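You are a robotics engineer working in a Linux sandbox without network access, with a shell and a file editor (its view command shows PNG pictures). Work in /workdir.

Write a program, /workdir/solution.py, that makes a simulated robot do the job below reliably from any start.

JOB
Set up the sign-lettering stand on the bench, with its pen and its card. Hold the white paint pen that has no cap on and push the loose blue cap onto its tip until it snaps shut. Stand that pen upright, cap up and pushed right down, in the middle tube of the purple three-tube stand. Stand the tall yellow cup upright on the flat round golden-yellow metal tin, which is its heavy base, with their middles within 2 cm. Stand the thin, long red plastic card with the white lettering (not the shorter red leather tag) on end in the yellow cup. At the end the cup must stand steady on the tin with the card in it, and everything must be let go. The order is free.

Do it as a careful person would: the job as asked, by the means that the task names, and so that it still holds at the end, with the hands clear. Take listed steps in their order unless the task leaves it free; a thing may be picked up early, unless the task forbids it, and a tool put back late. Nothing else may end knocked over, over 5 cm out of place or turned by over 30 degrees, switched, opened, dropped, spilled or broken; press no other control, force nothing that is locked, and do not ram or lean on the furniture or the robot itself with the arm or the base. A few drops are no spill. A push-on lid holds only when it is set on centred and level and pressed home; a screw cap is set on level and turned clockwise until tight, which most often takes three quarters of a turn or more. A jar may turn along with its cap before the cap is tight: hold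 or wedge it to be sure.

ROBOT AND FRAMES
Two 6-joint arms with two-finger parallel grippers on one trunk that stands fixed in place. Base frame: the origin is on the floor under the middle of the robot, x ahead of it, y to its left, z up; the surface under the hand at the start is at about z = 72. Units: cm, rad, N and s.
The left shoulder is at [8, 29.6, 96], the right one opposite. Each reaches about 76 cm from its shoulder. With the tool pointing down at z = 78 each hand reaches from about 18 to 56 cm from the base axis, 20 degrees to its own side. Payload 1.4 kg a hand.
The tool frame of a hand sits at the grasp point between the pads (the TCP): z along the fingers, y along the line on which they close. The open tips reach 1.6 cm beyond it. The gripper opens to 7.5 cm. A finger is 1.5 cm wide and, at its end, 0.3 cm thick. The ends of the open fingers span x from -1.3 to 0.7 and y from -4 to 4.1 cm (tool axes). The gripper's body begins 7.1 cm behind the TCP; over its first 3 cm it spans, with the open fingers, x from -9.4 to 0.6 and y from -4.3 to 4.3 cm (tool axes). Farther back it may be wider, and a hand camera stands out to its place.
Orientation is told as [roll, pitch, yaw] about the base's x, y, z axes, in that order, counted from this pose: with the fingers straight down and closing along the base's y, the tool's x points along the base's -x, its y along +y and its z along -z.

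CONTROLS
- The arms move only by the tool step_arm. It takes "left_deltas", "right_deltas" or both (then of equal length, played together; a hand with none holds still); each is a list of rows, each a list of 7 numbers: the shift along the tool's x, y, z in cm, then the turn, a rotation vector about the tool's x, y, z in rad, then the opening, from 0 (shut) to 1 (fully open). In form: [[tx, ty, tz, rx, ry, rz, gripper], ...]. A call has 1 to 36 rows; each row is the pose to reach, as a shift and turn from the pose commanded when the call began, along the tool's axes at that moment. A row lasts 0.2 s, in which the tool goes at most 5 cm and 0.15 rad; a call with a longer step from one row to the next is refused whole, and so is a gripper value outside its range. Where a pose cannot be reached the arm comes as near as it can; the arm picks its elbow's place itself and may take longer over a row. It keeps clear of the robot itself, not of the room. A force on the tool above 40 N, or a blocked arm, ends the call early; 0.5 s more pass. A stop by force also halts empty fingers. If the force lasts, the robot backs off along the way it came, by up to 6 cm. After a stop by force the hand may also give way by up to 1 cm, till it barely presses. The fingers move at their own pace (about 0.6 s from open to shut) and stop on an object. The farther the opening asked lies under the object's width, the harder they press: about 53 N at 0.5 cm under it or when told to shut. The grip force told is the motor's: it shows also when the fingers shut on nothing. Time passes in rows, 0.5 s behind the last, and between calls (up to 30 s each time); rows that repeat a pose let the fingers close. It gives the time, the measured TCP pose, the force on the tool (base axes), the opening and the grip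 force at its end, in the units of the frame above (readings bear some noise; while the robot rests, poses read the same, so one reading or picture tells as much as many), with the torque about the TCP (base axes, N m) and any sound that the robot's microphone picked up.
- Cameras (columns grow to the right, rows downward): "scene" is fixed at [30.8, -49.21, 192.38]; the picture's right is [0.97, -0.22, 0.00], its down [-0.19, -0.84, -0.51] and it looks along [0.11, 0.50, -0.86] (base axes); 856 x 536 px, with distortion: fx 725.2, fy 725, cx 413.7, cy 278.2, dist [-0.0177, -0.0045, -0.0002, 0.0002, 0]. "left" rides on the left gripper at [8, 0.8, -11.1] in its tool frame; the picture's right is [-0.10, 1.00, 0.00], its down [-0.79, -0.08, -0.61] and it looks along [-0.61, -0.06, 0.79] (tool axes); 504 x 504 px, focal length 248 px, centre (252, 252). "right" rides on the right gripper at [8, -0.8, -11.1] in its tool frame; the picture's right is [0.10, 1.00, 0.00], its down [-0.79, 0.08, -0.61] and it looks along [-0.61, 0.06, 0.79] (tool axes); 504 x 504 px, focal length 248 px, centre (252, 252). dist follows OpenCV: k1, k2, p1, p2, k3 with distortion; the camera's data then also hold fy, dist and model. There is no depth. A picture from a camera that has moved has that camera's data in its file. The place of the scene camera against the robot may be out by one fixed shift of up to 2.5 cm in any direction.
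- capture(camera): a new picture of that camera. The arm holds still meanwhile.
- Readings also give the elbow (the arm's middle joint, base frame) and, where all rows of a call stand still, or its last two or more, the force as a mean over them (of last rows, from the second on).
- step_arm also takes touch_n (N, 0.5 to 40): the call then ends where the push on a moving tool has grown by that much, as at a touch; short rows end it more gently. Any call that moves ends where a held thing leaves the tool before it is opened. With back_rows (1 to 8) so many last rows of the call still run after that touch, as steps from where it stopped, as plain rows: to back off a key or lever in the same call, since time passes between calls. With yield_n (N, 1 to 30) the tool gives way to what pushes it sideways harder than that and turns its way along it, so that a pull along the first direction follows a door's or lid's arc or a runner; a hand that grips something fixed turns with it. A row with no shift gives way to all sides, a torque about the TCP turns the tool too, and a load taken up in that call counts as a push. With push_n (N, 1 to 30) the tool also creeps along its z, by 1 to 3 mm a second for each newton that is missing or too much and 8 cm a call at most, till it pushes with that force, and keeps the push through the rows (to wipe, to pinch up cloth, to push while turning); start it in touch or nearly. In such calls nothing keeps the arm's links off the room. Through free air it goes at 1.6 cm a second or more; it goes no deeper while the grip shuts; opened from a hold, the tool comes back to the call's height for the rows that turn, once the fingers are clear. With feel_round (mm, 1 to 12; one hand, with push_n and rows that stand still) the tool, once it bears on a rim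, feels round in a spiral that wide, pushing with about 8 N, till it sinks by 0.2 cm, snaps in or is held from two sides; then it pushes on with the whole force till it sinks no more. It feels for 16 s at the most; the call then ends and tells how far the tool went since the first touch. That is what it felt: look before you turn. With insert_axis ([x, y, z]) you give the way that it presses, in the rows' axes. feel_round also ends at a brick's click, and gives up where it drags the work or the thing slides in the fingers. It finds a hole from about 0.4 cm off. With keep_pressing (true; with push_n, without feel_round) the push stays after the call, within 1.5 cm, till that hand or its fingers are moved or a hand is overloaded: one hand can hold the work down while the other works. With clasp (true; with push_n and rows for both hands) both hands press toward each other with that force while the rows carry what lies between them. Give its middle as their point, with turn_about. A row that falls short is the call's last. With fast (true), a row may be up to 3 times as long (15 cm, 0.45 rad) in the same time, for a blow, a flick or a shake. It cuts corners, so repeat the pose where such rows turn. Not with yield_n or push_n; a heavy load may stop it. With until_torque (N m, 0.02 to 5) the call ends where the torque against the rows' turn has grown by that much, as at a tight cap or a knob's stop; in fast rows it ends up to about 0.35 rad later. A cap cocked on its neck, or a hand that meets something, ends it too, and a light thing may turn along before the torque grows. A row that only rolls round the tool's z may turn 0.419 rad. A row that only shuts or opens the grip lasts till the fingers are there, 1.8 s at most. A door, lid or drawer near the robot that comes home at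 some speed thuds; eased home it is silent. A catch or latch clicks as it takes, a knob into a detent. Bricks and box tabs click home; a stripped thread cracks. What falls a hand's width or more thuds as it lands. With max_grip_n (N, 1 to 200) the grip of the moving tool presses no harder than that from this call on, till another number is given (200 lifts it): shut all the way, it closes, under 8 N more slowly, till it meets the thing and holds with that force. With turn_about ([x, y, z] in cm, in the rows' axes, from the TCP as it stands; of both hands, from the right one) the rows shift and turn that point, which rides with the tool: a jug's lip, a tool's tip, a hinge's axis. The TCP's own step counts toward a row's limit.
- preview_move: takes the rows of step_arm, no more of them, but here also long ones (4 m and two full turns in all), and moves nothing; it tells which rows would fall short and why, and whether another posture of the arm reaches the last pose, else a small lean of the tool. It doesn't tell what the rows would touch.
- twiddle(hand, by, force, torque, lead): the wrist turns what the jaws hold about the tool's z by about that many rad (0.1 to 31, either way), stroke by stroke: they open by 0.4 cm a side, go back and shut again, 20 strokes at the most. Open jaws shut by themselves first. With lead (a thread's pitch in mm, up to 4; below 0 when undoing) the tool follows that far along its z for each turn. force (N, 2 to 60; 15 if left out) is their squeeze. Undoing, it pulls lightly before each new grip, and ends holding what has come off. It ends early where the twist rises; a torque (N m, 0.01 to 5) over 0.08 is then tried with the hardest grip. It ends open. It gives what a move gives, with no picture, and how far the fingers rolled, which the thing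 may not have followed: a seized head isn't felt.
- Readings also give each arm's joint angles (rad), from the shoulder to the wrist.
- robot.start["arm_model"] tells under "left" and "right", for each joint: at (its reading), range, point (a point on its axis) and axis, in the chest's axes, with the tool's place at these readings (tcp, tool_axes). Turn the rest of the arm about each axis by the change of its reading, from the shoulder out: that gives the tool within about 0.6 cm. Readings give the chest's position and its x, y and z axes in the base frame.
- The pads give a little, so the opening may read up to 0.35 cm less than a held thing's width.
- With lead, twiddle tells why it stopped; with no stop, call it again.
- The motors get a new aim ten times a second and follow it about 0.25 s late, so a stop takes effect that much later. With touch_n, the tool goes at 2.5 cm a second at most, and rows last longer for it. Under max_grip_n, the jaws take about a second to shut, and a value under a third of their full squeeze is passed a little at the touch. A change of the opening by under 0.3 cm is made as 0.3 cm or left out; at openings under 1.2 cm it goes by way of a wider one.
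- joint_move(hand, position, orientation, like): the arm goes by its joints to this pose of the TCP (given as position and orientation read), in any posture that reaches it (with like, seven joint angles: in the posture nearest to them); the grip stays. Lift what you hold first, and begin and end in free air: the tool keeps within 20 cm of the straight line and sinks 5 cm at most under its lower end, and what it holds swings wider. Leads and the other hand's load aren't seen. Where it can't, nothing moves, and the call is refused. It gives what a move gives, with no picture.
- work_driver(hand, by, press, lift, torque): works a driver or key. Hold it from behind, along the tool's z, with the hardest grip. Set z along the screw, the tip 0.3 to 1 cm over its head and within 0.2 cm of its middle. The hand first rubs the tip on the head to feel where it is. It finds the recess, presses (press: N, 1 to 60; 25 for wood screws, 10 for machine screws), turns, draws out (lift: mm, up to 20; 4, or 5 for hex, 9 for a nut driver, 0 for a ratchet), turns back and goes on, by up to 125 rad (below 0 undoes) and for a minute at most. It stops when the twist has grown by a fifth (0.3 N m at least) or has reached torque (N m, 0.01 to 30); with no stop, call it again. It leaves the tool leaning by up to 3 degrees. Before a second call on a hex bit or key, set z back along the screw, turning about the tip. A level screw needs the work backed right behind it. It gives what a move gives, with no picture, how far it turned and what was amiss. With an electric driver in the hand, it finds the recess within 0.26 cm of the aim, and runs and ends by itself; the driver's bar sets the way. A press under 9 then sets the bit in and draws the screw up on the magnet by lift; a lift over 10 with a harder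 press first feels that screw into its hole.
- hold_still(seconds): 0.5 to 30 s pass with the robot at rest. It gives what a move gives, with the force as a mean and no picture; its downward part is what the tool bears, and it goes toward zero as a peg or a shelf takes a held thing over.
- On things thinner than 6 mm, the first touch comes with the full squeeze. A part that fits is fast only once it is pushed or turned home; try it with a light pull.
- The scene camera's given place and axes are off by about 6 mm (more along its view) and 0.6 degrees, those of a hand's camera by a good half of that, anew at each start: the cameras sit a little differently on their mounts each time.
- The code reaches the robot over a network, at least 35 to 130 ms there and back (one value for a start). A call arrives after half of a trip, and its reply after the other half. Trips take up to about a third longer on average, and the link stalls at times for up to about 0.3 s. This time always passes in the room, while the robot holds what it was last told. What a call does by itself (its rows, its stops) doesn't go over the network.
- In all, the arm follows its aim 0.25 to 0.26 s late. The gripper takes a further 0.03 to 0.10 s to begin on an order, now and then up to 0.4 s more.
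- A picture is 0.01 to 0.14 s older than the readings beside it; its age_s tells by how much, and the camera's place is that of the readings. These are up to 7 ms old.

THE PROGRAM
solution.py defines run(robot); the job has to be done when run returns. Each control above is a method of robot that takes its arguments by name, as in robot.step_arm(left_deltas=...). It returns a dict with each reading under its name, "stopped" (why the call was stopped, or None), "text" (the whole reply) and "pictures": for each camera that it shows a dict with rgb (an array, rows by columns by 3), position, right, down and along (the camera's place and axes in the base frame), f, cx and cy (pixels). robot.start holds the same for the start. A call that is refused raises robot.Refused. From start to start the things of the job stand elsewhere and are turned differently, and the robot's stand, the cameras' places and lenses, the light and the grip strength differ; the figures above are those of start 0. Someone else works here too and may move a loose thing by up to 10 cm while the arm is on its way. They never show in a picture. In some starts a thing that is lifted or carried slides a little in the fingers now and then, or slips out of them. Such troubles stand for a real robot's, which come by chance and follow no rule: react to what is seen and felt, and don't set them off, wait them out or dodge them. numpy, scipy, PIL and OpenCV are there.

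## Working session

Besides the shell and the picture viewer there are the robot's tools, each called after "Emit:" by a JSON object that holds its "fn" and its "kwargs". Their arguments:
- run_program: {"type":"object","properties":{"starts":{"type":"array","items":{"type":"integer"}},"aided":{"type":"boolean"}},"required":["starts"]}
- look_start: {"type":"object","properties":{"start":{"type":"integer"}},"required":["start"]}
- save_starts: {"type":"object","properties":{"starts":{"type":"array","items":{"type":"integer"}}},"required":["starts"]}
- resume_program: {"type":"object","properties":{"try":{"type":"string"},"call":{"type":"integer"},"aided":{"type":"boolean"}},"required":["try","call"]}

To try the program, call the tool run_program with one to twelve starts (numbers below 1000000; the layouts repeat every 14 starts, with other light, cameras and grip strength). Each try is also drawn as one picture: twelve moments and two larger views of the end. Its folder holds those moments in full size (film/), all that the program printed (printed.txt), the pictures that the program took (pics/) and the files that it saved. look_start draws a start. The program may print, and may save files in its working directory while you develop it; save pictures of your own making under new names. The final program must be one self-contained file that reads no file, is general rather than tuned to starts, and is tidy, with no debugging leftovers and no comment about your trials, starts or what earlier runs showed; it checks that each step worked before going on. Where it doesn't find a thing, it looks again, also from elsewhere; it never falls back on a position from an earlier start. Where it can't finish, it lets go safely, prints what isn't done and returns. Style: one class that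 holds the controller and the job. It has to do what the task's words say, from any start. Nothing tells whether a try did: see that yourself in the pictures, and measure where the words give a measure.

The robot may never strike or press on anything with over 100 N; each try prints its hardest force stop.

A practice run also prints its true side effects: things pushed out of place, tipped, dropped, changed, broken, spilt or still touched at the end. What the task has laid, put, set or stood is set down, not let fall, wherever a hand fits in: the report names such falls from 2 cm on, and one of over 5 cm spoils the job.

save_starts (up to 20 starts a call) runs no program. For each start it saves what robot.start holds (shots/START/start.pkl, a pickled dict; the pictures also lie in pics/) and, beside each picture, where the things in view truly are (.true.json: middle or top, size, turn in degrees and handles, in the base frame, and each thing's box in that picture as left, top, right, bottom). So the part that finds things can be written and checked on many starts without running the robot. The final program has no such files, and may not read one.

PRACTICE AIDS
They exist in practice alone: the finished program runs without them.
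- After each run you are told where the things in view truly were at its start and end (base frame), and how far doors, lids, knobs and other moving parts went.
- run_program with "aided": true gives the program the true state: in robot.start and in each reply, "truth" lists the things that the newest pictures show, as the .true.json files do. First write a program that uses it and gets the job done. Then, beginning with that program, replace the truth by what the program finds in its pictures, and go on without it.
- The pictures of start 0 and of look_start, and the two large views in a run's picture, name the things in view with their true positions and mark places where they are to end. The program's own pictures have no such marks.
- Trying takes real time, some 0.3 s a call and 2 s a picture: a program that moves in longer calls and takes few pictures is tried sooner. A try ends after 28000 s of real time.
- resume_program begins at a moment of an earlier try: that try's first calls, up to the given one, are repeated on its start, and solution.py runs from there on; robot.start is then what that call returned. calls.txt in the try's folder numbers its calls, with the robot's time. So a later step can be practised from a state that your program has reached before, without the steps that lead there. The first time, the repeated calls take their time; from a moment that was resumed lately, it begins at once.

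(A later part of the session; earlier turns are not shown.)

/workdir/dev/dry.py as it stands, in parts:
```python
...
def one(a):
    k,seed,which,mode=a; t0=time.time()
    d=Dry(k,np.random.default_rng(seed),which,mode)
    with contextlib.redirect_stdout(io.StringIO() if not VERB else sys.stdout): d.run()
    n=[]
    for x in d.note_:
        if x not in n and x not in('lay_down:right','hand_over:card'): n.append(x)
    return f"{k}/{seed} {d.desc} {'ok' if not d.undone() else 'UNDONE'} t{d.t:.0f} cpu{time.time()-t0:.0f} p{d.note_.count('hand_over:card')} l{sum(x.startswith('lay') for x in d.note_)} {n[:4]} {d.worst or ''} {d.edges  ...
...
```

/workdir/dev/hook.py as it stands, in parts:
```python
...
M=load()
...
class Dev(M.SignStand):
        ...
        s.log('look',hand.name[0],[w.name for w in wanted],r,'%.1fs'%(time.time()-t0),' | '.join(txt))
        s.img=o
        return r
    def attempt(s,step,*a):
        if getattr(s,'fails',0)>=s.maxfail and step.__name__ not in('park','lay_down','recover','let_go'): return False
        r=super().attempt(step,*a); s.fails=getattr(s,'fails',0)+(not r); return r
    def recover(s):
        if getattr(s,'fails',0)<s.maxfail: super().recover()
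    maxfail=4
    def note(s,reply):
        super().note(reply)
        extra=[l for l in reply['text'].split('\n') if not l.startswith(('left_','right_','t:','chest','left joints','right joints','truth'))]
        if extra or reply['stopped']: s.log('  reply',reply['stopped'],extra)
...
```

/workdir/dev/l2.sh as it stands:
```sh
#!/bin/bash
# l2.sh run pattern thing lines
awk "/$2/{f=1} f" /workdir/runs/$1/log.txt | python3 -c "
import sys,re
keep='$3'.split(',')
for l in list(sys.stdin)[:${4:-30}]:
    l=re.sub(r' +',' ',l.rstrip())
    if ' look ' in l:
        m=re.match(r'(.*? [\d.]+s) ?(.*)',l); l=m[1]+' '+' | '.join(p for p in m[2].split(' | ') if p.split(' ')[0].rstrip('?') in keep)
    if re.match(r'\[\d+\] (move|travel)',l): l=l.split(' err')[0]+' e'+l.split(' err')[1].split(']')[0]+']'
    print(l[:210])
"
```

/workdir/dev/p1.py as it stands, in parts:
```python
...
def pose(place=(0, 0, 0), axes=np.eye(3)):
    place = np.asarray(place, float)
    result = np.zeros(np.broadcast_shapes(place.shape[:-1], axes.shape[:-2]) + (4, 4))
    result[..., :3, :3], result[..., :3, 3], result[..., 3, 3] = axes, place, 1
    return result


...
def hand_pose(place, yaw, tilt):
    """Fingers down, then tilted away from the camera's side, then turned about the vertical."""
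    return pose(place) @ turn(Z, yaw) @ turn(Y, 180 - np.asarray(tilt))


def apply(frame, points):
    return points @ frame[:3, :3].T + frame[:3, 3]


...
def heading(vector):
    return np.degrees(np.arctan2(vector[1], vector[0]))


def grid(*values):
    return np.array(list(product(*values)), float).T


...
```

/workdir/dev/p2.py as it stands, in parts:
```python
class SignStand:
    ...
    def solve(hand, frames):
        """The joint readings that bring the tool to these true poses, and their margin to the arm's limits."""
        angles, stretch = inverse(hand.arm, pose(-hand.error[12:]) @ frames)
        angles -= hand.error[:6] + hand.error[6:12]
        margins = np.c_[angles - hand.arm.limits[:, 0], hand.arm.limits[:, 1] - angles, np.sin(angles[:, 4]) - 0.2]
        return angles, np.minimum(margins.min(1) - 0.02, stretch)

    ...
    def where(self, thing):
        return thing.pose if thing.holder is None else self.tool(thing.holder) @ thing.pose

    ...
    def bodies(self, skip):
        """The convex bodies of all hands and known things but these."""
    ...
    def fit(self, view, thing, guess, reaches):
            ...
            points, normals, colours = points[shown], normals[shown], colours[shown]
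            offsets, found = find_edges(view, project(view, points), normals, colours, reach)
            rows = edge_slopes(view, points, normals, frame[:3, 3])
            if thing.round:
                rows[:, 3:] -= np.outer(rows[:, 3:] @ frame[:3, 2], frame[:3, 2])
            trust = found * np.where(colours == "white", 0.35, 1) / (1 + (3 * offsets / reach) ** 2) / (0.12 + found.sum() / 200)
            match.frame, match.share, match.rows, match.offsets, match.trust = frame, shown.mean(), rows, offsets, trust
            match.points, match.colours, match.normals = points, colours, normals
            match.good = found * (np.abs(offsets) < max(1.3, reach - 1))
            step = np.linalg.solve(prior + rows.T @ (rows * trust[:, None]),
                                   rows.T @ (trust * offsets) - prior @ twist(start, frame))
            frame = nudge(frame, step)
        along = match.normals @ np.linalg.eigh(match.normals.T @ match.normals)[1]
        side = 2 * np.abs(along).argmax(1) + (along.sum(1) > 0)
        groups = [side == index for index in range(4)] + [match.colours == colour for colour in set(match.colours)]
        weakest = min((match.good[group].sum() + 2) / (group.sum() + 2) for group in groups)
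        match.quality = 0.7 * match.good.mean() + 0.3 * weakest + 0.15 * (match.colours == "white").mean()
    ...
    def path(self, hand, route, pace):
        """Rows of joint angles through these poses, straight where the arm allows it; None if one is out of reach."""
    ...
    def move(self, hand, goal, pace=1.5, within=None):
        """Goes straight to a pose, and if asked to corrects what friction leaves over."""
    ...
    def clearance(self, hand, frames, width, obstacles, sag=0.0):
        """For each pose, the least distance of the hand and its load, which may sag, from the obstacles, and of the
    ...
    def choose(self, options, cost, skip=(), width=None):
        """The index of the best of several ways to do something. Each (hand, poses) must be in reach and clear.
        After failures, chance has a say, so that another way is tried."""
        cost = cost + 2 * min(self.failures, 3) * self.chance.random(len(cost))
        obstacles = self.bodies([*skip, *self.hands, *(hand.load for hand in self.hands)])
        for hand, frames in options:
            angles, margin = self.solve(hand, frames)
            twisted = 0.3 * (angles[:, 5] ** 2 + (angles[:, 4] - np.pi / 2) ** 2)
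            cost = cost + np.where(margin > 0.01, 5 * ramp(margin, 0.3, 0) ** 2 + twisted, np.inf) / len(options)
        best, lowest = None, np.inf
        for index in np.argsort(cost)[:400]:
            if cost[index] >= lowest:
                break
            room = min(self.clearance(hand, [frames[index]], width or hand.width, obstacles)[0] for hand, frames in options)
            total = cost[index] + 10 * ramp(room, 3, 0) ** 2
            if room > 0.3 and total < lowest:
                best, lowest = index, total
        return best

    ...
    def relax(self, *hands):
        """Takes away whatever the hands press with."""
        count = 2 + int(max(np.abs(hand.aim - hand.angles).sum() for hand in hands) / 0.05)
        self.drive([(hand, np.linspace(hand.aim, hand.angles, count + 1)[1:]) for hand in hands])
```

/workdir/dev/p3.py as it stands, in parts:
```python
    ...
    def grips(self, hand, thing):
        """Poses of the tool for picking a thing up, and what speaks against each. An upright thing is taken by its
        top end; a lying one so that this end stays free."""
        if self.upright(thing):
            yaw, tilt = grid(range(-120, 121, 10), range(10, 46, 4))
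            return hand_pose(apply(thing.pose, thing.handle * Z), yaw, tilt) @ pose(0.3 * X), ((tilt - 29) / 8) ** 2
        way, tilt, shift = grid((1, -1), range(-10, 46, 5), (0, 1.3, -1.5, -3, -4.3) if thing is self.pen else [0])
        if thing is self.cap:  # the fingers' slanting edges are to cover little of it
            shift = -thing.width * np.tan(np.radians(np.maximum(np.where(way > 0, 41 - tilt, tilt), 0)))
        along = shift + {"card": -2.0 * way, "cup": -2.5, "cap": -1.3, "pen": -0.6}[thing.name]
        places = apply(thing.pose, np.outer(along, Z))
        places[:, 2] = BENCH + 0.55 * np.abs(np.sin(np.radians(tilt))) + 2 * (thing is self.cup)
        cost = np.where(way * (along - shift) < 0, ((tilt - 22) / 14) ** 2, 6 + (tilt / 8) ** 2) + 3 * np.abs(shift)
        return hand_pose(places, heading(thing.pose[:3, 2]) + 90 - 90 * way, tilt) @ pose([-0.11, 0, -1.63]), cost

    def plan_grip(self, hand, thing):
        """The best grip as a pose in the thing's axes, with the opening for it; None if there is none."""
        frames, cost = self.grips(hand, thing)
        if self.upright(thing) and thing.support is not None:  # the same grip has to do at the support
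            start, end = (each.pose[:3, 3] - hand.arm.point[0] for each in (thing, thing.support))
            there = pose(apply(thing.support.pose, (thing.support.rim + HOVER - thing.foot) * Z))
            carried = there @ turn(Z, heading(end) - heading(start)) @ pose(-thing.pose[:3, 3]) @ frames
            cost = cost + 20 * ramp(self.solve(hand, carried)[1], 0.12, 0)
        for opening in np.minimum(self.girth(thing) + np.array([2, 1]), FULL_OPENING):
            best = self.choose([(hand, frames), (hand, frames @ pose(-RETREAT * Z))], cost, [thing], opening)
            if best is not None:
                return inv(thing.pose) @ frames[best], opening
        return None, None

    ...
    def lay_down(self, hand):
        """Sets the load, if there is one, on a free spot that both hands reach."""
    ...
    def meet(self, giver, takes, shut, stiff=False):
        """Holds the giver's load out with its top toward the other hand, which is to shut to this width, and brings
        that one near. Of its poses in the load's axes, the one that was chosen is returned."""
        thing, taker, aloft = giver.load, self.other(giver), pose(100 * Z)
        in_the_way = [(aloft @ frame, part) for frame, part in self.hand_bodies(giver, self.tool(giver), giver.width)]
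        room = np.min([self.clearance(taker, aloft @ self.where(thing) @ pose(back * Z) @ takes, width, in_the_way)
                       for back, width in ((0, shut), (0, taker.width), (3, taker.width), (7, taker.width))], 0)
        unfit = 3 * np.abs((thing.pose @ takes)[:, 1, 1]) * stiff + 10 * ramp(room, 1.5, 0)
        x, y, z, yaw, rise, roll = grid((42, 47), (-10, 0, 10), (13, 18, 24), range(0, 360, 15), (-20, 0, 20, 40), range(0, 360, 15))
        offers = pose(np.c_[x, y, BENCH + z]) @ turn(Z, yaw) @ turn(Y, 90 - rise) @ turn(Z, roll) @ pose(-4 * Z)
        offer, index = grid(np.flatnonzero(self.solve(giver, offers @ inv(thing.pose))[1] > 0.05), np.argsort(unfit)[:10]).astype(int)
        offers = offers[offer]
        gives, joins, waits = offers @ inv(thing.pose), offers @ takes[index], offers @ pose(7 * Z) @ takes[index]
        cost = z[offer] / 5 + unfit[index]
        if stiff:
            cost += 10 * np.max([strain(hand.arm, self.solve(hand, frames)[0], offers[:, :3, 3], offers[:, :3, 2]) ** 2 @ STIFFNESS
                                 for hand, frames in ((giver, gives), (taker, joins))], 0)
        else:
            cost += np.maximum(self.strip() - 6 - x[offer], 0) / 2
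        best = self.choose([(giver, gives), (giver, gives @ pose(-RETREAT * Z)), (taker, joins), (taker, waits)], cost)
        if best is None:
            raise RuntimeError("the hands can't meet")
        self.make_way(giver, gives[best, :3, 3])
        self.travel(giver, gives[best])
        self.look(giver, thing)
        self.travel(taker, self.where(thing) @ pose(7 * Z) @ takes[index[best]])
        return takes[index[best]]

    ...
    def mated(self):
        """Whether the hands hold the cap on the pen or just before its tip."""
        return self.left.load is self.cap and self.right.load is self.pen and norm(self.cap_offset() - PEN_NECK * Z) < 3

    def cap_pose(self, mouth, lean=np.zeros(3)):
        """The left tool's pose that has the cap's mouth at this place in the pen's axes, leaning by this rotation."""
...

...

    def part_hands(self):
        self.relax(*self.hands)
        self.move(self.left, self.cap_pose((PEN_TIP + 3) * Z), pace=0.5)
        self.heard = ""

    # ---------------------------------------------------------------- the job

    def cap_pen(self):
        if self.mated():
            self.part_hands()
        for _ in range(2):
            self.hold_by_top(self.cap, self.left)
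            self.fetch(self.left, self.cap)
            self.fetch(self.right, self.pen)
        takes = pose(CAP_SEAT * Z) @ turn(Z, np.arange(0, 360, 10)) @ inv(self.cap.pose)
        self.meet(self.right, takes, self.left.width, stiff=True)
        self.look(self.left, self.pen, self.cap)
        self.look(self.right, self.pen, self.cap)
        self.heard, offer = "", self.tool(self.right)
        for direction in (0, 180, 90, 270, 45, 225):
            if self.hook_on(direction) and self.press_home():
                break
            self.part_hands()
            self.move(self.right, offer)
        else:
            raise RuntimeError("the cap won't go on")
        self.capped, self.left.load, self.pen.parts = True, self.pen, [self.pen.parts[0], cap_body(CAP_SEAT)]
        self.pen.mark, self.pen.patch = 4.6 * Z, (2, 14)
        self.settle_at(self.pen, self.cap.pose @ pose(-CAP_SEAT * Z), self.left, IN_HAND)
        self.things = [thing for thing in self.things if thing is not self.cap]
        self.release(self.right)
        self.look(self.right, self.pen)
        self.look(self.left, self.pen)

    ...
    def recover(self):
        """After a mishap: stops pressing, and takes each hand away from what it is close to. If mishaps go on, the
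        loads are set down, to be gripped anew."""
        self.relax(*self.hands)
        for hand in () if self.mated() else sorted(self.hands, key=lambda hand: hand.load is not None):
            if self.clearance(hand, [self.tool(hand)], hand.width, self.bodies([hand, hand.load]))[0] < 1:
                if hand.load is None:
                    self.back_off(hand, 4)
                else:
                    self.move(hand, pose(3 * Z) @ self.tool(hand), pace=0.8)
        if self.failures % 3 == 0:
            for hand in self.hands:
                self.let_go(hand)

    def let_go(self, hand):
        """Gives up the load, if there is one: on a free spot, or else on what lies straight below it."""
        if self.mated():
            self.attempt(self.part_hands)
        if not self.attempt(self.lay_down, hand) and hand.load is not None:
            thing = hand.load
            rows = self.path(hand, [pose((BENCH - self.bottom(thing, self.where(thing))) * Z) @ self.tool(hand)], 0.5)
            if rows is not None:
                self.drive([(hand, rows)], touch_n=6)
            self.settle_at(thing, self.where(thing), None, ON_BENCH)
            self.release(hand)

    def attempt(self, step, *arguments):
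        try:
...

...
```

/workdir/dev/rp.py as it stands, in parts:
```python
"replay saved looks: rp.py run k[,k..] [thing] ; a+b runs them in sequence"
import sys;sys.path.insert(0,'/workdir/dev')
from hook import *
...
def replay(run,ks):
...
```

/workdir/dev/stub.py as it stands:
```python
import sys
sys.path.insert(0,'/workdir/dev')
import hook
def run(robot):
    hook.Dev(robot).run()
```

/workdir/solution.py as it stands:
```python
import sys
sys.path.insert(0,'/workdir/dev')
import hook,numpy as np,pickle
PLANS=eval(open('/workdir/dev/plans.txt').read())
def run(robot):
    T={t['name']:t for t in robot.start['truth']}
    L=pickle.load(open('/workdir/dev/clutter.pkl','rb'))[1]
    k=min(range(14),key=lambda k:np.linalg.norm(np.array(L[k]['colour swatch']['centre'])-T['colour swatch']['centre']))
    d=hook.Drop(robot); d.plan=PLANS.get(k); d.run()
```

Emit:
{"fn": "run_program", "kwargs": {"starts": [51,44,45,46], "aided": true}}

```text
start 51: the program ran to its end; ended at 343 s after 220 calls; force stops 0; side effects: none; picture: runs/020_start51/film.png
truly, at the start (base frame, cm): paint pen middle [50.1, -9.9, 72.8], turned 91.0 degrees; paint pen stand middle well top [54.0, 10.0, 72.8], turned 0.0 degrees; pen cup middle [50.2, 34.4, 76.5], turned 178.0 degrees; wax tin middle [50.4, -1.4, 73.0], turned -95.0 degrees; colour swatch middle [41.6, 33.0, 72.2], turned 156.0 degrees; pen tub top [50.2, 34.4, 72.4], turned 178.0 degrees; paint pen cap middle [48.0, -28.0, 74.0], turned 0.0 degrees; paint pen stand middle [54.0, 10.0, 74.4], turned 0.0 degrees; badge back middle [61.2, -40.0, 72.3], turned -88.0 degrees; badge front middle [61.2, -48.5, 72.3], turned -88.0 degrees; ball bearing middle [60.5, -28.5, 72.3], turned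 -92.0 degrees; printed vase middle [65.1, 27.1, 76.5], turned 20.0 degrees
truly, at the end (base frame, cm): paint pen middle [54.3, 9.8, 78.9], turned -105.0 degrees; paint pen stand middle well top [54.0, 10.0, 72.8], turned 0.0 degrees; pen cup middle [50.4, -1.3, 78.5], turned 139.0 degrees; wax tin middle [50.4, -1.4, 73.0], turned -95.0 degrees; colour swatch middle [50.1, -1.6, 78.1], turned 10.0 degrees; pen tub top [50.4, -1.3, 74.4], turned 139.0 degrees; paint pen cap middle [54.3, 9.8, 84.3], turned 53.0 degrees; paint pen stand middle [54.0, 10.0, 74.4], turned 0.0 degrees; ball bearing middle [60.5, -28.5, 72.3], turned -92.0 degrees; idler wheel middle [61.2, -20.0, 72.9], turned -88.0 degrees; printed vase middle [65.1, 27.1, 76.5], turned 20.0 degrees; game turret middle [54.0, 50.0, 74.8], turned -95.0 degrees; printed vase middle [65.2, 38.0, 76.5], turned 0.0 degrees; game turret middle [48.0, 56.0, 74.8], turned -88.0 degrees; badge back middle [61.2, -40.0, 72.3], turned -88.0 degrees; ball bearing middle [64.5, -30.0, 72.3], turned -88.0 degrees
truly, parts that move: bench scale tare button slides from 0 (shut) to 3 (open) mm: -0 at the start, -0 to -0 on the way, -0 at the end; insert press power switch turns from 0 (shut) to 24 (open) degrees: -0 at the start, -0 to -0 on the way, -0 at the end; bench scale power switch turns from 0 (shut) to 24 (open) degrees: -0 at the start, -0 to -0 on the way, -0 at the end
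cap_pen: the cap has slipped out of the left hand
cap_pen: a pose is out of reach
The sign-lettering stand is set up.

start 44: the program ran to its end; ended at 352 s after 226 calls; force stops 0; side effects: none; picture: runs/020_start44/film.png
truly, at the start (base frame, cm): paint pen middle [50.1, -9.9, 72.8], turned 91.0 degrees; paint pen stand middle well top [54.0, 10.0, 72.8], turned 0.0 degrees; pen cup middle [50.1, 28.3, 76.5], turned 107.0 degrees; wax tin middle [49.1, -1.5, 73.0], turned -80.0 degrees; colour swatch middle [38.4, 27.7, 72.2], turned 103.0 degrees; wheeled stand middle [10.5, 299.0, 33.7], turned 0.0 degrees; paint pen stand middle [54.0, 10.0, 74.4], turned 0.0 degrees; printed vase middle [65.1, 27.1, 76.5], turned 20.0 degrees; printed vase middle [65.2, 38.0, 76.5], turned 0.0 degrees; game turret middle [54.0, 50.0, 74.8], turned -95.0 degrees; paint pot cap middle [67.5, 12.5, 77.2], turned -92.0 degrees; paint pen cap middle [48.0, -28.0, 74.0], turned 0.0 degrees; paint pot middle [67.5, 12.5, 74.7], turned -92.0 degrees; game turret middle [48.0, 56.0, 74.8], turned -88.0 degrees; printed mount middle [61.0, 1.5, 72.9], turned -88.0 degrees; paint pot cap middle [73.0, 15.0, 77.2], turned -95.0 degrees
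truly, at the end (base frame, cm): paint pen middle [54.4, 10.0, 78.9], turned 106.0 degrees; paint pen stand middle well top [54.0, 10.0, 72.8], turned 0.0 degrees; pen cup middle [49.0, -1.5, 78.5], turned 70.0 degrees; wax tin middle [49.1, -1.5, 73.0], turned -80.0 degrees; colour swatch middle [48.9, -1.7, 78.1], turned 116.0 degrees; pen tub top [49.0, -1.5, 74.4], turned 70.0 degrees; wheeled stand middle [10.5, 299.0, 33.7], turned 0.0 degrees; paint pen cap middle [54.4, 10.0, 84.3], turned 160.0 degrees; paint pen stand middle [54.0, 10.0, 74.4], turned 0.0 degrees; ball bearing middle [60.5, -28.5, 72.3], turned -92.0 degrees; idler wheel middle [61.2, -20.0, 72.9], turned -88.0 degrees; printed vase middle [65.1, 27.1, 76.5], turned 20.0 degrees; game turret middle [54.0, 50.0, 74.8], turned -95.0 degrees; badge back middle [61.2, -40.0, 72.3], turned -88.0 degrees; ball bearing middle [64.5, -30.0, 72.3], turned -88.0 degrees; printed vase middle [65.2, 38.0, 76.5], turned 0.0 degrees
truly, parts that move: bench scale tare button slides from 0 (shut) to 3 (open) mm: -0 at the start, -0 to -0 on the way, -0 at the end; insert press power switch turns from 0 (shut) to 24 (open) degrees: -0 at the start, -0 to -0 on the way, -0 at the end
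cap_pen: the cap has slipped out of the right hand
The sign-lettering stand is set up.

start 45: the program ran to its end; ended at 408 s after 231 calls; force stops 0; side effects: paint pen blue/cap is still touched; picture: runs/020_start45/film.png
truly, at the start (base frame, cm): paint pen middle [50.1, -14.9, 72.8], turned 91.0 degrees; paint pen stand middle well top [54.0, 5.0, 72.8], turned 0.0 degrees; pen cup middle [46.4, 26.4, 76.5], turned 45.0 degrees; wax tin middle [47.6, -7.4, 73.0], turned -102.0 degrees; colour swatch middle [37.1, 28.0, 72.2], turned -87.0 degrees; pen tub top [46.4, 26.4, 72.4], turned 45.0 degrees; paint pen cap middle [48.0, -33.0, 74.0], turned 0.0 degrees; badge front middle [61.2, -53.5, 72.3], turned -88.0 degrees; badge back middle [61.2, -45.0, 72.3], turned -88.0 degrees; paint pen stand middle [54.0, 5.0, 74.4], turned 0.0 degrees; ball bearing middle [60.5, -33.5, 72.3], turned -92.0 degrees; leather key tag middle [63.0, -63.0, 72.2], turned -88.0 degrees; brass eyelet middle [60.0, -71.5, 72.2], turned -88.0 degrees; badge front middle [68.0, -52.0, 72.3], turned -95.0 degrees; ball bearing middle [64.5, -35.0, 72.3], turned -88.0 degrees; badge back middle [68.0, -44.0, 72.3], turned -95.0 degrees
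truly, at the end (base frame, cm): paint pen middle [44.9, 5.0, 72.8], turned -14.0 degrees; paint pen stand middle well top [54.0, 5.0, 72.8], turned 0.0 degrees; pen cup middle [46.4, 26.4, 76.5], turned 45.0 degrees; wax tin middle [47.6, -7.4, 73.0], turned -102.0 degrees; colour swatch middle [37.1, 28.0, 72.2], turned -87.0 degrees; pen tub top [46.4, 26.4, 72.4], turned 45.0 degrees; game turret middle [54.0, 45.0, 74.8], turned -95.0 degrees; idler wheel middle [61.2, -25.0, 72.9], turned -88.0 degrees; game turret middle [48.0, 51.0, 74.8], turned -88.0 degrees; ball bearing middle [60.5, -33.5, 72.3], turned -92.0 degrees; paint pen stand middle [54.0, 5.0, 74.4], turned 0.0 degrees; printed vase middle [65.1, 22.1, 76.5], turned 20.0 degrees; printed vase middle [65.2, 33.0, 76.5], turned 0.0 degrees; brass insert middle [60.5, -10.5, 72.6], turned -92.0 degrees; ball bearing middle [64.5, -35.0, 72.3], turned -88.0 degrees; badge back middle [61.2, -45.0, 72.3], turned -88.0 degrees
truly, parts that move: bench scale tare button slides from 0 (shut) to 3 (open) mm: -0 at the start, -0 to -0 on the way, -0 at the end; bench scale power switch turns from 0 (shut) to 24 (open) degrees: -0 at the start, -0 to -0 on the way, -0 at the end; insert press power switch turns from 0 (shut) to 24 (open) degrees: -0 at the start, -0 to -0 on the way, -0 at the end; bench scale platter slides from 0 (shut) to 3 (open) mm: -0 at the start, -0 to -0 on the way, -0 at the end
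cap_pen: the cap has slipped out of the left hand
cap_pen: the cap is not to be found
cap_pen: the cap can't be gripped
cap_pen: the cap can't be gripped
cap_pen: the cap is not to be found
cap_pen: the cap is not to be found
Not done: the cap is not on the pen; the pen does not stand in the middle tube; the cup does not stand on the tin; the card is not in the cup

start 46: the program ran to its end; ended at 175 s after 95 calls; force stops 0; side effects: none; picture: runs/020_start46/film.png
truly, at the start (base frame, cm): paint pen middle [45.1, -14.9, 72.8], turned 91.0 degrees; paint pen stand middle well top [49.0, 5.0, 72.8], turned 0.0 degrees; pen cup middle [44.7, 31.1, 76.5], turned 170.0 degrees; wax tin middle [39.8, -5.8, 73.0], turned 32.0 degrees; colour swatch middle [50.9, 15.9, 72.2], turned -42.0 degrees; pen tub top [44.7, 31.1, 72.4], turned 170.0 degrees; wheeled stand middle [5.5, 294.0, 33.7], turned 0.0 degrees; paint pen cap middle [43.0, -33.0, 74.0], turned 0.0 degrees; paint pen stand middle [49.0, 5.0, 74.4], turned 0.0 degrees; printed vase middle [60.1, 22.1, 76.5], turned 20.0 degrees; badge front middle [56.2, -53.5, 72.3], turned -88.0 degrees; badge back middle [56.2, -45.0, 72.3], turned -88.0 degrees; printed vase middle [60.2, 33.0, 76.5], turned 0.0 degrees; paint pot cap middle [62.5, 7.5, 77.2], turned -92.0 degrees; game turret middle [49.0, 45.0, 74.8], turned -95.0 degrees; paint pot middle [62.5, 7.5, 74.7], turned -92.0 degrees
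truly, at the end (base frame, cm): paint pen middle [37.6, 9.3, 72.8], turned 150.0 degrees; paint pen stand middle well top [49.0, 5.0, 72.8], turned 0.0 degrees; pen cup middle [44.7, 31.1, 76.5], turned 170.0 degrees; wax tin middle [39.8, -5.8, 73.0], turned 32.0 degrees; colour swatch middle [50.9, 15.9, 72.2], turned -42.0 degrees; pen tub top [44.7, 31.1, 72.4], turned 170.0 degrees; wheeled stand middle [5.5, 294.0, 33.7], turned 0.0 degrees; game turret middle [49.0, 45.0, 74.8], turned -95.0 degrees; idler wheel middle [56.2, -25.0, 72.9], turned -88.0 degrees; printed vase middle [60.1, 22.1, 76.5], turned 20.0 degrees; ball bearing middle [55.5, -33.5, 72.3], turned -92.0 degrees; game turret middle [43.0, 51.0, 74.8], turned -88.0 degrees; printed vase middle [60.2, 33.0, 76.5], turned 0.0 degrees; paint pen cap middle [39.0, 0.9, 72.9], turned -33.0 degrees; paint pen stand middle [49.0, 5.0, 74.4], turned 0.0 degrees; brass insert middle [55.5, -10.5, 72.6], turned -92.0 degrees
cap_pen: the cap has slipped out of the left hand
cap_pen: the cap can't be gripped
cap_pen: the cap can't be gripped
cap_pen: the cap can't be gripped
cap_pen: the cap can't be gripped
cap_pen: the cap can't be gripped
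Not done: the cap is not on the pen; the pen does not stand in the middle tube; the cup does not stand on the tin; the card is not in the cup
```

```bash
cd /workdir; cp bak/sol_018.py solution.py; grep -B3 DROPPED runs/020_start45/log.txt | cut -c1-100; grep "cap q\|FLIP" runs/020_start45/log.txt | tail -4 | sed 's/\(.\{30\}\).*\(cap q.*\)/\1 \2/' ; echo; grep -B2 DROPPED runs/020_start46/log.txt | cut -c1-100; dev/l2.sh 020_start46 DROPPED cap 30 | cut -c1-130; grep "FLIP\|FAIL" runs/020_start{51,44}/log.txt | cut -c1-150
```

```text
[58] fetch right pen 
[60] travel right [ 42.5 -14.3  82.3] err [-0.09 -0.1  -0.33] [ 0.   1.  -0.5] F[-0.7, 0.2, 2.3]
[61] look r ['pen'] True 0.1s stand q0.95 s0.5 m2[0.18 0.48 0.03] | tin q0.98 s1.0 m5[0.15 0.44 0.02
[63] DROPPED cap
[61] look r ['pen'] True 0.1s  cap q1.00 s0.6 m3[ 0.19 0.55 -0.08]
[99] look l ['cap'] True 0.2s  cap q0.81 s0.9 m9
[154] look l ['cap'] True 0.1s cap q0.83 s0.8 m224
[159] look l ['cap'] True 0.4s cap q0.77 s0.8 m8

[62] travel right [40.1 -4.6 83.9] err [ 0.04 -0.06 -0.02] [-0.3 -0.3  0. ] F[-5.1, -0.6, 1.5]
[63] look r ['pen'] True 0.1s stand q0.98 s1.0 m3[ 0.04 -0.3  0.04] | tin q0.95 s0.6 m1[ 0.04 -0.33 
[65] DROPPED cap
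[65] DROPPED cap
[66] FAIL travel left [46.5 7.4 88.3] the cap has slipped out of the left hand
[66] FAIL meet right . 1.61 the cap has slipped out of the left hand
[66] FAIL cap_pen the cap has slipped out of the left hand
[68] travel right [ 41. -17.6 78. ] e [0.04 0.11 0.15]
[69] travel left [42.1 6.4 88.4] e [-0.06 0.05 -0.19]
[70] look l ['cap'] True 0.3s cap q1.00 s1.0 m0[-0.01 -0.37 -0.03]
[70] find cap
[71] travel left [33. 35. 96.] e [-0. -0.01 -0.05]
[73] travel right [37.4 8.1 76.2] e [-0.17 -0.03 0.17]
[74] look r ['pen'] True 0.1s cap? q0.74 s1.0 m-1
[75] move right [37.4 8.1 73.5] e [-0.15 -0.18 0.32]
[77] grip right 3.05 w 3.06 f 0.0
[78] move right [35.9 5.9 80.5] e [-0.06 0.19 -0.3 ]
[78] release right
[79] look r ['pen'] True 0.1s cap? q0.70 s1.0 m-1
[79] lay_down right
[79] take right cap False
[79] lay_down left
[79] take left cap False
[79] FAIL cap_pen the cap can't be gripped
[81] travel right [ 33. -26. 96.] e [-0.05 -0.04 -0.07]
[82] travel left [37.9 4.5 88.4] e [ 0.01 -0.07 0.02]
[83] look l ['cap'] True 0.1s cap q1.00 s1.0 m2[ 0. -0.35 -0.04]
[83] find cap
[83] lay_down right
[83] take right cap False
[83] lay_down left
[83] take left cap False
[83] FAIL cap_pen the cap can't be gripped
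runs/020_start51/log.txt:[48] FAIL travel left [41.  13.6 78. ] the cap has slipped out of the left hand
runs/020_start51/log.txt:[48] FAIL take right pen the cap has slipped out of the left hand
runs/020_start51/log.txt:[48] FAIL fetch right pen the cap has slipped out of the left hand
runs/020_start51/log.txt:[48] FAIL cap_pen the cap has slipped out of the left hand
runs/020_start51/log.txt:[87] FAIL move left [47.1  4.  87.8] a pose is out of reach
runs/020_start51/log.txt:[87] FAIL hook_on 0 a pose is out of reach
runs/020_start51/log.txt:[87] FAIL cap_pen a pose is out of reach
runs/020_start44/log.txt:[25] FAIL travel right [41.9  2.7 77.8] the cap has slipped out of the right hand
runs/020_start44/log.txt:[25] FAIL lay_down right the cap has slipped out of the right hand
runs/020_start44/log.txt:[25] FAIL fetch left cap the cap has slipped out of the right hand
runs/020_start44/log.txt:[25] FAIL cap_pen the cap has slipped out of the right hand
runs/020_start44/log.txt:[29] FLIP cap
runs/020_start44/log.txt:[33] FLIP cap
```

```bash
cd /workdir; export OMP_NUM_THREADS=1 OPENBLAS_NUM_THREADS=1; python3 - <<'E'
import sys;sys.path.insert(0,'/workdir/dev')
from rp import *
for d,S in replay('020_start46',[83]): pass
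print(d.cap.pose[:3,3],d.cap.pose[:3,2])
for h in d.hands:
    fr,c=d.grips(h,d.cap); obs=d.bodies([d.cap,*d.hands])
    print(h.name); print(c); print(d.solve(h,fr)[1]); print(d.solve(h,fr@M.pose(-7*M.Z))[1]); print(d.clearance(h,fr,2.7,obs))
E
python3 dev/rp.py 020_start44 29,33,35 cap | cut -c1-60
```

```text
[83] look l ['cap'] True 0.1s stand q1.00 s1.0 m3[ 0.03 -0.32 0.04] | tin q0.95 s1.0 m3[ 0.02 -0.35 0.02] | pen q0.93 s0.5 m1[ 0.03 -0.31 0.01] | cap q1.00 s1.0 m2[ 0.  -0.35 -0.05]
[39.    0.55 72.85] [ 0.54  0.84 -0.  ]
left
[11.6   9.06  6.95  5.22  3.84  2.77  2.    1.53  1.33  1.4   1.74  2.7   7.56  6.39  6.    6.84  8.47 10.9  14.13 18.17 23.04 28.75 35.33 42.8 ]
[ 0.38  0.36  0.33  0.29  0.26  0.22  0.18  0.14  0.09  0.04 -0.02 -0.09  0.73  0.78  0.78  0.75  0.72  0.69  0.66  0.63  0.6   0.57  0.54  0.49]
[ 0.41  0.37  0.33  0.28  0.23  0.18  0.13  0.07  0.01 -0.06 -0.12 -0.2   0.53  0.59  0.63  0.67  0.69  0.65  0.6   0.55  0.51  0.45  0.4   0.34]
[-0.55 -0.46 -0.39 -0.4  -0.42 -0.45 -0.49 -0.54 -0.61 -0.69 -0.76 -0.79 -0.67 -0.52 -0.39 -0.26 -0.34 -0.42 -0.49 -0.57 -0.66 -0.75 -0.78 -0.75]
right
[11.6   9.06  6.95  5.22  3.84  2.77  2.    1.53  1.33  1.4   1.74  2.7   7.56  6.39  6.    6.84  8.47 10.9  14.13 18.17 23.04 28.75 35.33 42.8 ]
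[ 0.39  0.55  0.7   0.78  0.78  0.78  0.78  0.77  0.77  0.76  0.76  0.75 -0.87 -0.87 -0.88 -0.9  -0.91 -0.92 -0.93 -0.95 -0.96 -0.98 -0.99 -1.01]
[ 0.14  0.34  0.52  0.67  0.78  0.78  0.77  0.77  0.77  0.76  0.68  0.57 -0.86 -0.87 -0.88 -0.9  -0.91 -0.93 -0.95 -0.96 -0.98 -0.99 -1.02 -1.37]
[-0.55 -0.46 -0.39 -0.4  -0.42 -0.45 -0.49 -0.54 -0.61 -0.69 -0.76 -0.79 -0.67 -0.52 -0.39 -0.26 -0.34 -0.42 -0.49 -0.57 -0.66 -0.75 -0.78 -0.75]
[29] FLIP cap
[29] look l ['cap'] True 0.2s stand q1.00 s0.9 m2[0.04 0.23 
[33] FLIP cap
[33] look r ['cap'] True 0.3s stand q0.97 s0.8 m2[0.01 0.22 Traceback (most recent call last):
  File "/workdir/dev/rp.py", line 29, in <module>
    for d,S in replay(sys.argv[1],[int(k) for k in grp.split('+')]):
               ~~~~~~^^^^^^^^^^^^^^^^^^^^^^^^^^^^^^^^^^^^^^^^^^^^^^
  File "/workdir/dev/rp.py", line 20, in replay
    d,S=offline(run,ks[0])
        ~~~~~~~^^^^^^^^^^^
  File "/workdir/dev/rp.py", line 18, in offline
    S=restore(d,f'/workdir/runs/{run}/st/{k}.pkl'); d.robot=M.Record(n=k,fresh=S['truth']); return d,S
  File "/workdir/dev/rp.py", line 6, in restore
    S=pickle.load(open(path,'rb')); cat=M.catalogue()
                  ~~~~^^^^^^^^^^^
FileNotFoundError: [Errno 2] No such file or directory: '/workdir/runs/020_start44/st/35.pkl'
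```

View /workdir/view/a.png

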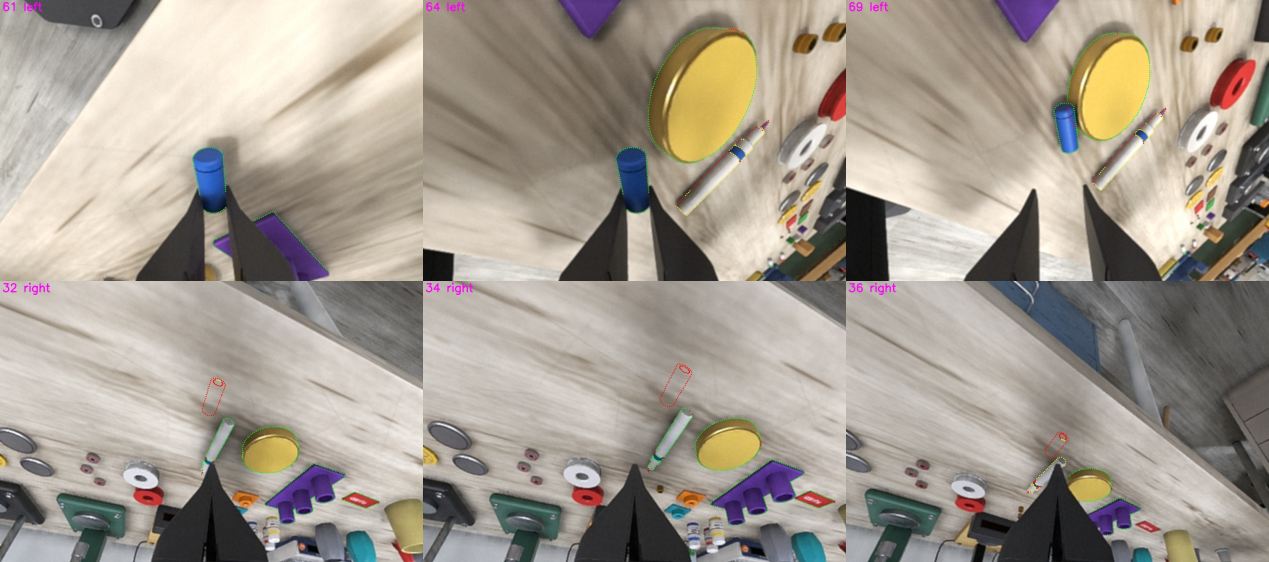

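```bash
cd /workdir; export OMP_NUM_THREADS=1 OPENBLAS_NUM_THREADS=1; ls runs/020_start44/st | sort -n | head -16 | tr '\n' ' '; python3 dev/rp.py 020_start44 29,33,36 cap | sed 's/\(.\{30\}\).*\(cap q.*\)/\1 \2/'
```

```text
-2.pkl -1.pkl 2.pkl 4.pkl 6.pkl 9.pkl 12.pkl 14.pkl 16.pkl 20.pkl 29.pkl 33.pkl 36.pkl 39.pkl 43.pkl 47.pkl [29] FLIP cap
[29] look l ['cap'] True 0.3s  cap q1.00 s1.0 m1[-0.05 0.21 -0.03]
[33] FLIP cap
[33] look r ['cap'] True 0.3s  cap q1.00 s1.0 m2[-0.16 0.31 -0.03]
[36] look r ['cap'] True 0.1s  cap q0.74 s1.0 m4[-0.12 0.28 -0.01]
```

View /workdir/view/a.png

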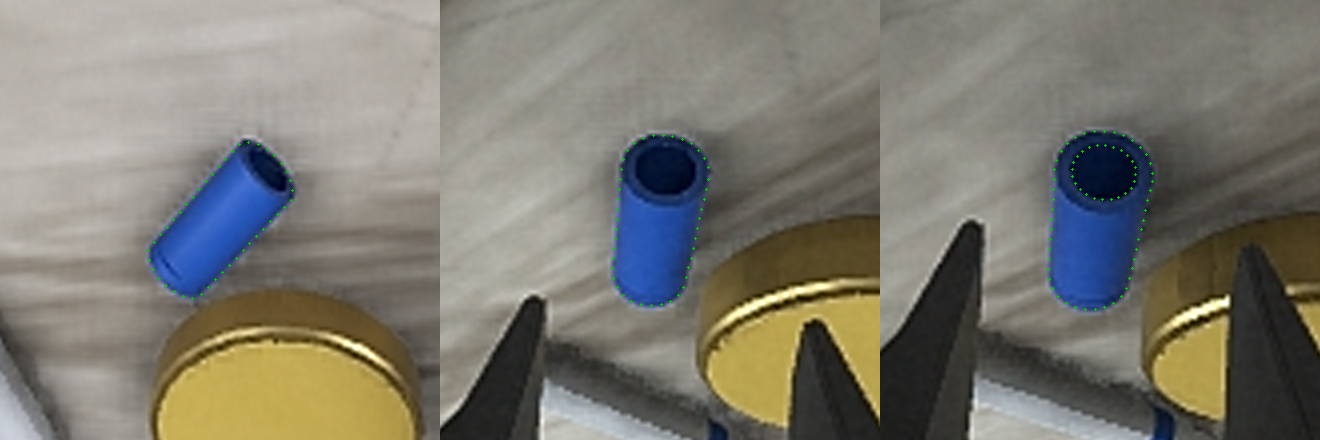

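```bash
cd /workdir; export OMP_NUM_THREADS=1 OPENBLAS_NUM_THREADS=1; python3 - <<'E'
def sub(f,a,b):
    s=open(f).read(); assert s.count(a)==1,(f,a,s.count(a)); open(f,'w').write(s.replace(a,b))
p2,p3='dev/p2.py','dev/p3.py'
sub(p2,'match.good = found * (np.abs','match.good = np.where(colours == "bore", found > 0, found) * (np.abs')
s=open(p3).read()
a=s.index('        way, tilt, shift = grid((1, -1)'); b=s.index('    def plan_grip')
s=s[:a]+'''        way, tilt, shift = grid((1, -1), range(-10, 46, 5), (0, 1.3, -1.5, -3, -4.3) if thing is self.pen else (0, 2.6))
        along = {"card": way * (shift - 2), "cup": shift - 2.5, "cap": shift - 1.3, "pen": shift - 0.6}[thing.name]
        cost = np.where((way > 0) | (thing is self.card), ((tilt - 22) / 14) ** 2, 6 + (tilt / 8) ** 2)
        cost += np.abs(shift) * (3 if thing is self.pen else 7)
        if thing is self.cap:  # the fingers' slanting edges are to cover little of it
            cover = thing.width * np.tan(np.radians(np.maximum(np.where(way > 0, 41 - tilt, tilt), 0)))
            along, cost = along - cover, cost + 3 * cover
        places = apply(thing.pose, np.outer(along, Z))
        places[:, 2] = BENCH + 0.55 * np.abs(np.sin(np.radians(tilt))) + 2 * (thing is self.cup)
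        return hand_pose(places, heading(thing.pose[:3, 2]) + 90 - 90 * way, tilt) @ pose([-0.11, 0, -1.63]), cost

'''+s[b:]
open(p3,'w').write(s)
sub(p3,'''top end; a lying one so that this end stays free."""''','''top end; a lying one so that this end stays free, if there is room for that."""''')
sub(p3,'''        unfit = 3 * np.abs''','''        if room.max() < 0:
            self.lay_down(giver)
            raise RuntimeError(f"the fingers that held the {thing.name} were in the way")
        unfit = 3 * np.abs''')
E
sed 's/^        if room.max() < 0:/        ROOM.append((thing.name,round(room.max(),2)))\n&/' dev/p3.py > /tmp/p3.py; cp dev/p3.py /tmp/p3_keep.py; cp /tmp/p3.py dev/p3.py; python3 - <<'E'
import sys;sys.path.insert(0,'/workdir/dev')
import dry
dry.M.ROOM=[]
for k in range(0,14,2): dry.one((k,0,None,None))
print(dry.M.ROOM); dry.M.ROOM=[]
for w in('cap','cup','capped','card'):
  for k in (0,3,4,9): print(dry.one((k,7*k,w,'drop'))[:150],[(a,float(b)) for a,b in dry.M.ROOM]); dry.M.ROOM=[]
E
cp /tmp/p3_keep.py dev/p3.py
```

```text
[('pen', np.float64(2.62)), ('card', np.float64(1.95)), ('pen', np.float64(2.59)), ('card', np.float64(1.78)), ('pen', np.float64(2.55)), ('card', np.float64(1.97)), ('pen', np.float64(2.63)), ('card', np.float64(2.07)), ('pen', np.float64(2.58)), ('card', np.float64(1.92)), ('pen', np.float64(2.69)), ('card', np.float64(1.9)), ('pen', np.float64(2.59)), ('card', np.float64(1.92))]
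0/0 cap [ 2.9 -3.1] -174 ok t275 cpu3 p1 l0 ['hand_over:cap']   [('cap', 0.41), ('pen', 2.62), ('card', 1.95)]
3/21 cap [1.9 8. ] -148 ok t274 cpu3 p1 l0 ['hand_over:cap']   [('cap', 0.29), ('pen', 2.55), ('card', 1.8)]
4/28 cap [-8.5  0.9] -168 ok t309 cpu3 p1 l1 ['hand_over:cap', 'FAIL cap_pen:/hand_over:cap/meet:right: the fingers that held the cap were in the way' [('cap', -9.79), ('cap', 0.27), ('pen', 2.55), ('card', 1.97)]
9/63 cap [1.5 5. ] 2 ok t274 cpu3 p1 l0 ['hand_over:cap']   [('cap', 0.66), ('pen', 2.72), ('card', 1.88)]
0/0 cup [-6.3  4.3] 83 ok t319 cpu4 p1 l1 ['hand_over:cup']   [('pen', 2.62), ('cup', 1.58), ('card', 1.95)]
3/21 cup [1.9 8. ] -148 ok t310 cpu3 p1 l1 ['hand_over:cup']   [('pen', 2.55), ('cup', 2.15), ('card', 1.93)]
4/28 cup [-8.5  0.9] -168 ok t363 cpu4 p1 l2 ['hand_over:cup', 'lay_down:left', 'FAIL stand_cup:/hand_over:cup/meet:left: the fingers that held the cu [('pen', 2.55), ('cup', -8.46), ('cup', 2.13), ('card', 1.97)]
9/63 cup [1.5 5. ] 2 ok t320 cpu3 p1 l1 ['hand_over:cup']   [('pen', 2.72), ('cup', 1.61), ('card', 1.88)]
0/0 pen [-6.3  4.3] 83 ok t229 cpu2 p1 l0 ['hand_over:pen']   [('pen', 5.0), ('card', 1.95)]
3/21 pen [1.9 8. ] -148 ok t228 cpu2 p1 l0 ['hand_over:pen']   [('pen', 0.37), ('card', 1.8)]
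4/28 pen [2.8 8.8] 162 ok t203 cpu2 p1 l0 []   [('card', 1.97)]
9/63 pen [3.1 6.2] -4 ok t250 cpu2 p1 l0 ['hand_over:pen']   [('pen', 5.0), ('card', 1.88)]
0/0 card [ 2.9 -3.1] -174 ok t280 cpu3 p1 l1 []   [('pen', 2.62), ('card', 1.89)]
3/21 card [1.9 8. ] -148 ok t286 cpu3 p1 l1 []   [('pen', 2.55), ('card', 1.87)]
4/28 card [-8.5  0.9] -168 ok t285 cpu3 p1 l1 []   [('pen', 2.55), ('card', 1.84)]
9/63 card [-1.8 -5.6] 2 ok t280 cpu3 p1 l1 []   [('pen', 2.72), ('card', 1.85)]
```

```bash
cd /workdir; export OMP_NUM_THREADS=1 OPENBLAS_NUM_THREADS=1; sed -i 's/self.other(giver), pose(100 \* Z)$/self.other(giver), pose([100, 0, 100])/' dev/p3.py; grep -n "aloft =" dev/p3.py; (time python3 dev/dry.py 'range(14)' cup,card,cap,pen,capped 'range(2,4)' drop) > /tmp/d2.txt 2>&1; grep -c " ok " /tmp/d2.txt; grep "UNDONE\|FAIL\|ROW\|real" /tmp/d2.txt | cut -c1-230; python3 dev/dry.py 'range(14)' | cut -c1-100
```

```text
273:        thing, taker, aloft = giver.load, self.other(giver), pose([100, 0, 100])
139
7/702 cup [1.  4.2] 106 UNDONE t211 cpu2 p0 l1 ["FAIL stand_cup:: the cup can't be gripped"]  
7/703 cup [2.9 5.5] 125 ok t312 cpu4 p1 l2 ['hand_over:cup', 'lay_down:left', 'FAIL stand_cup:/hand_over:cup/meet:left: the fingers that held the cup were in the way'] {('printed vase', 'stand_cup:/take:left,cup'): -0.3, ('printed
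11/1103 cup [ 6.7 -3.3] -117 ok t364 cpu5 p1 l2 ['hand_over:cup', 'lay_down:left', 'FAIL stand_cup:/hand_over:cup/meet:left: the fingers that held the cup were in the way']  
1/102 pen [2.5 8.6] -73 ok t370 cpu5 p1 l6 ['FAIL cap_pen:/meet:right/lay_down:right: there is no place for the pen', 'lay_down:left', 'FAIL lay_down:right: there is no place for the pen']  
real	3m31.808s
0/0  ok t284 cpu3 p1 l1 []  
1/0  ok t267 cpu3 p1 l1 []  
2/0  ok t278 cpu3 p1 l1 []  
3/0  ok t284 cpu3 p1 l1 []  
4/0  ok t280 cpu3 p1 l1 []  
5/0  ok t279 cpu3 p1 l1 []  
6/0  ok t281 cpu3 p1 l1 []  
7/0  ok t267 cpu3 p1 l1 []  
8/0  ok t277 cpu3 p1 l1 []  
9/0  ok t286 cpu3 p1 l1 []  
10/0  ok t280 cpu3 p1 l1 []  
11/0  ok t281 cpu3 p1 l1 []  
12/0  ok t280 cpu3 p1 l1 []  
13/0  ok t277 cpu3 p1 l1 []  
```

```bash
cd /workdir; export OMP_NUM_THREADS=1 OPENBLAS_NUM_THREADS=1; python3 - <<'E'
def sub(f,a,b):
    s=open(f).read(); assert s.count(a)==1,(f,a,s.count(a)); open(f,'w').write(s.replace(a,b))
p2,p3='dev/p2.py','dev/p3.py'
sub(p2,'''        for index in np.argsort(cost)[:400]:
            if cost[index] >= lowest:
''','''        for rank, index in enumerate(np.argsort(cost)[:3000]):
            if cost[index] >= lowest or rank > 400 and best is not None:
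''')
sub(p3,'''        if self.failures % 3 == 0:
            for hand in self.hands:
                self.let_go(hand)
''','''        if self.failures % 3 == 0:
            self.part_hands()
            for hand in self.hands:
                self.lay_down(hand)
''')
sub(p3,'''    def part_hands(self):
        self.relax(*self.hands)
        self.move(self.left, self.cap_pose((PEN_TIP + 3) * Z), pace=0.5)
        self.heard = ""
''','''    def part_hands(self):
        """Draws the cap off the pen's tip, if it is there."""
        if self.mated():
            self.relax(*self.hands)
            self.move(self.left, self.cap_pose((PEN_TIP + 3) * Z), pace=0.5)
        self.heard = ""
''')
sub(p3,'''        if self.mated():
            self.part_hands()
        for _ in range(2):''','''        self.part_hands()
        for _ in range(2):''')
sub(p3,'''        if self.mated():
            self.attempt(self.part_hands)
''','''        self.attempt(self.part_hands)
''')
E
grep -n "def mated" -A3 dev/p3.py; grep -n "def cap_pen" -A22 dev/p3.py
```

```text
331:    def mated(self):
332-        """Whether the hands hold the cap on the pen or just before its tip."""
333-        return self.left.load is self.cap and self.right.load is self.pen and norm(self.cap_offset() - PEN_NECK * Z) < 3
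334-
390:    def cap_pen(self):
391-        self.part_hands()
392-        for _ in range(2):
393-            self.hold_by_top(self.cap, self.left)
394-            self.fetch(self.left, self.cap)
395-            self.fetch(self.right, self.pen)
396-        takes = pose(CAP_SEAT * Z) @ turn(Z, np.arange(0, 360, 10)) @ inv(self.cap.pose)
397-        self.meet(self.right, takes, self.left.width, stiff=True)
398-        self.look(self.left, self.pen, self.cap)
399-        self.look(self.right, self.pen, self.cap)
400-        self.heard, offer = "", self.tool(self.right)
401-        for direction in (0, 180, 90, 270, 45, 225):
402-            if self.hook_on(direction) and self.press_home():
403-                break
404-            self.part_hands()
405-            self.move(self.right, offer)
406-        else:
407-            raise RuntimeError("the cap won't go on")
408-        self.capped, self.left.load, self.pen.parts = True, self.pen, [self.pen.parts[0], cap_body(CAP_SEAT)]
409-        self.pen.mark, self.pen.patch = 4.6 * Z, (2, 14)
410-        self.settle_at(self.pen, self.cap.pose @ pose(-CAP_SEAT * Z), self.left, IN_HAND)
411-        self.things = [thing for thing in self.things if thing is not self.cap]
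412-        self.release(self.right)
```

```bash
cd /workdir; export OMP_NUM_THREADS=1 OPENBLAS_NUM_THREADS=1; python3 dev/dry.py '(0,4,6,11)' | cut -c1-100; cp dev/stub.py solution.py; sed -i 's/    maxfail=4/    maxfail=8/' dev/hook.py; mkdir -p bak/v21; cp dev/p[123].py bak/v21/
```

```text
0/0  ok t284 cpu4 p1 l1 []  
4/0  ok t280 cpu3 p1 l1 []  
6/0  ok t281 cpu3 p1 l1 []  
11/0  ok t281 cpu3 p1 l1 []  
```

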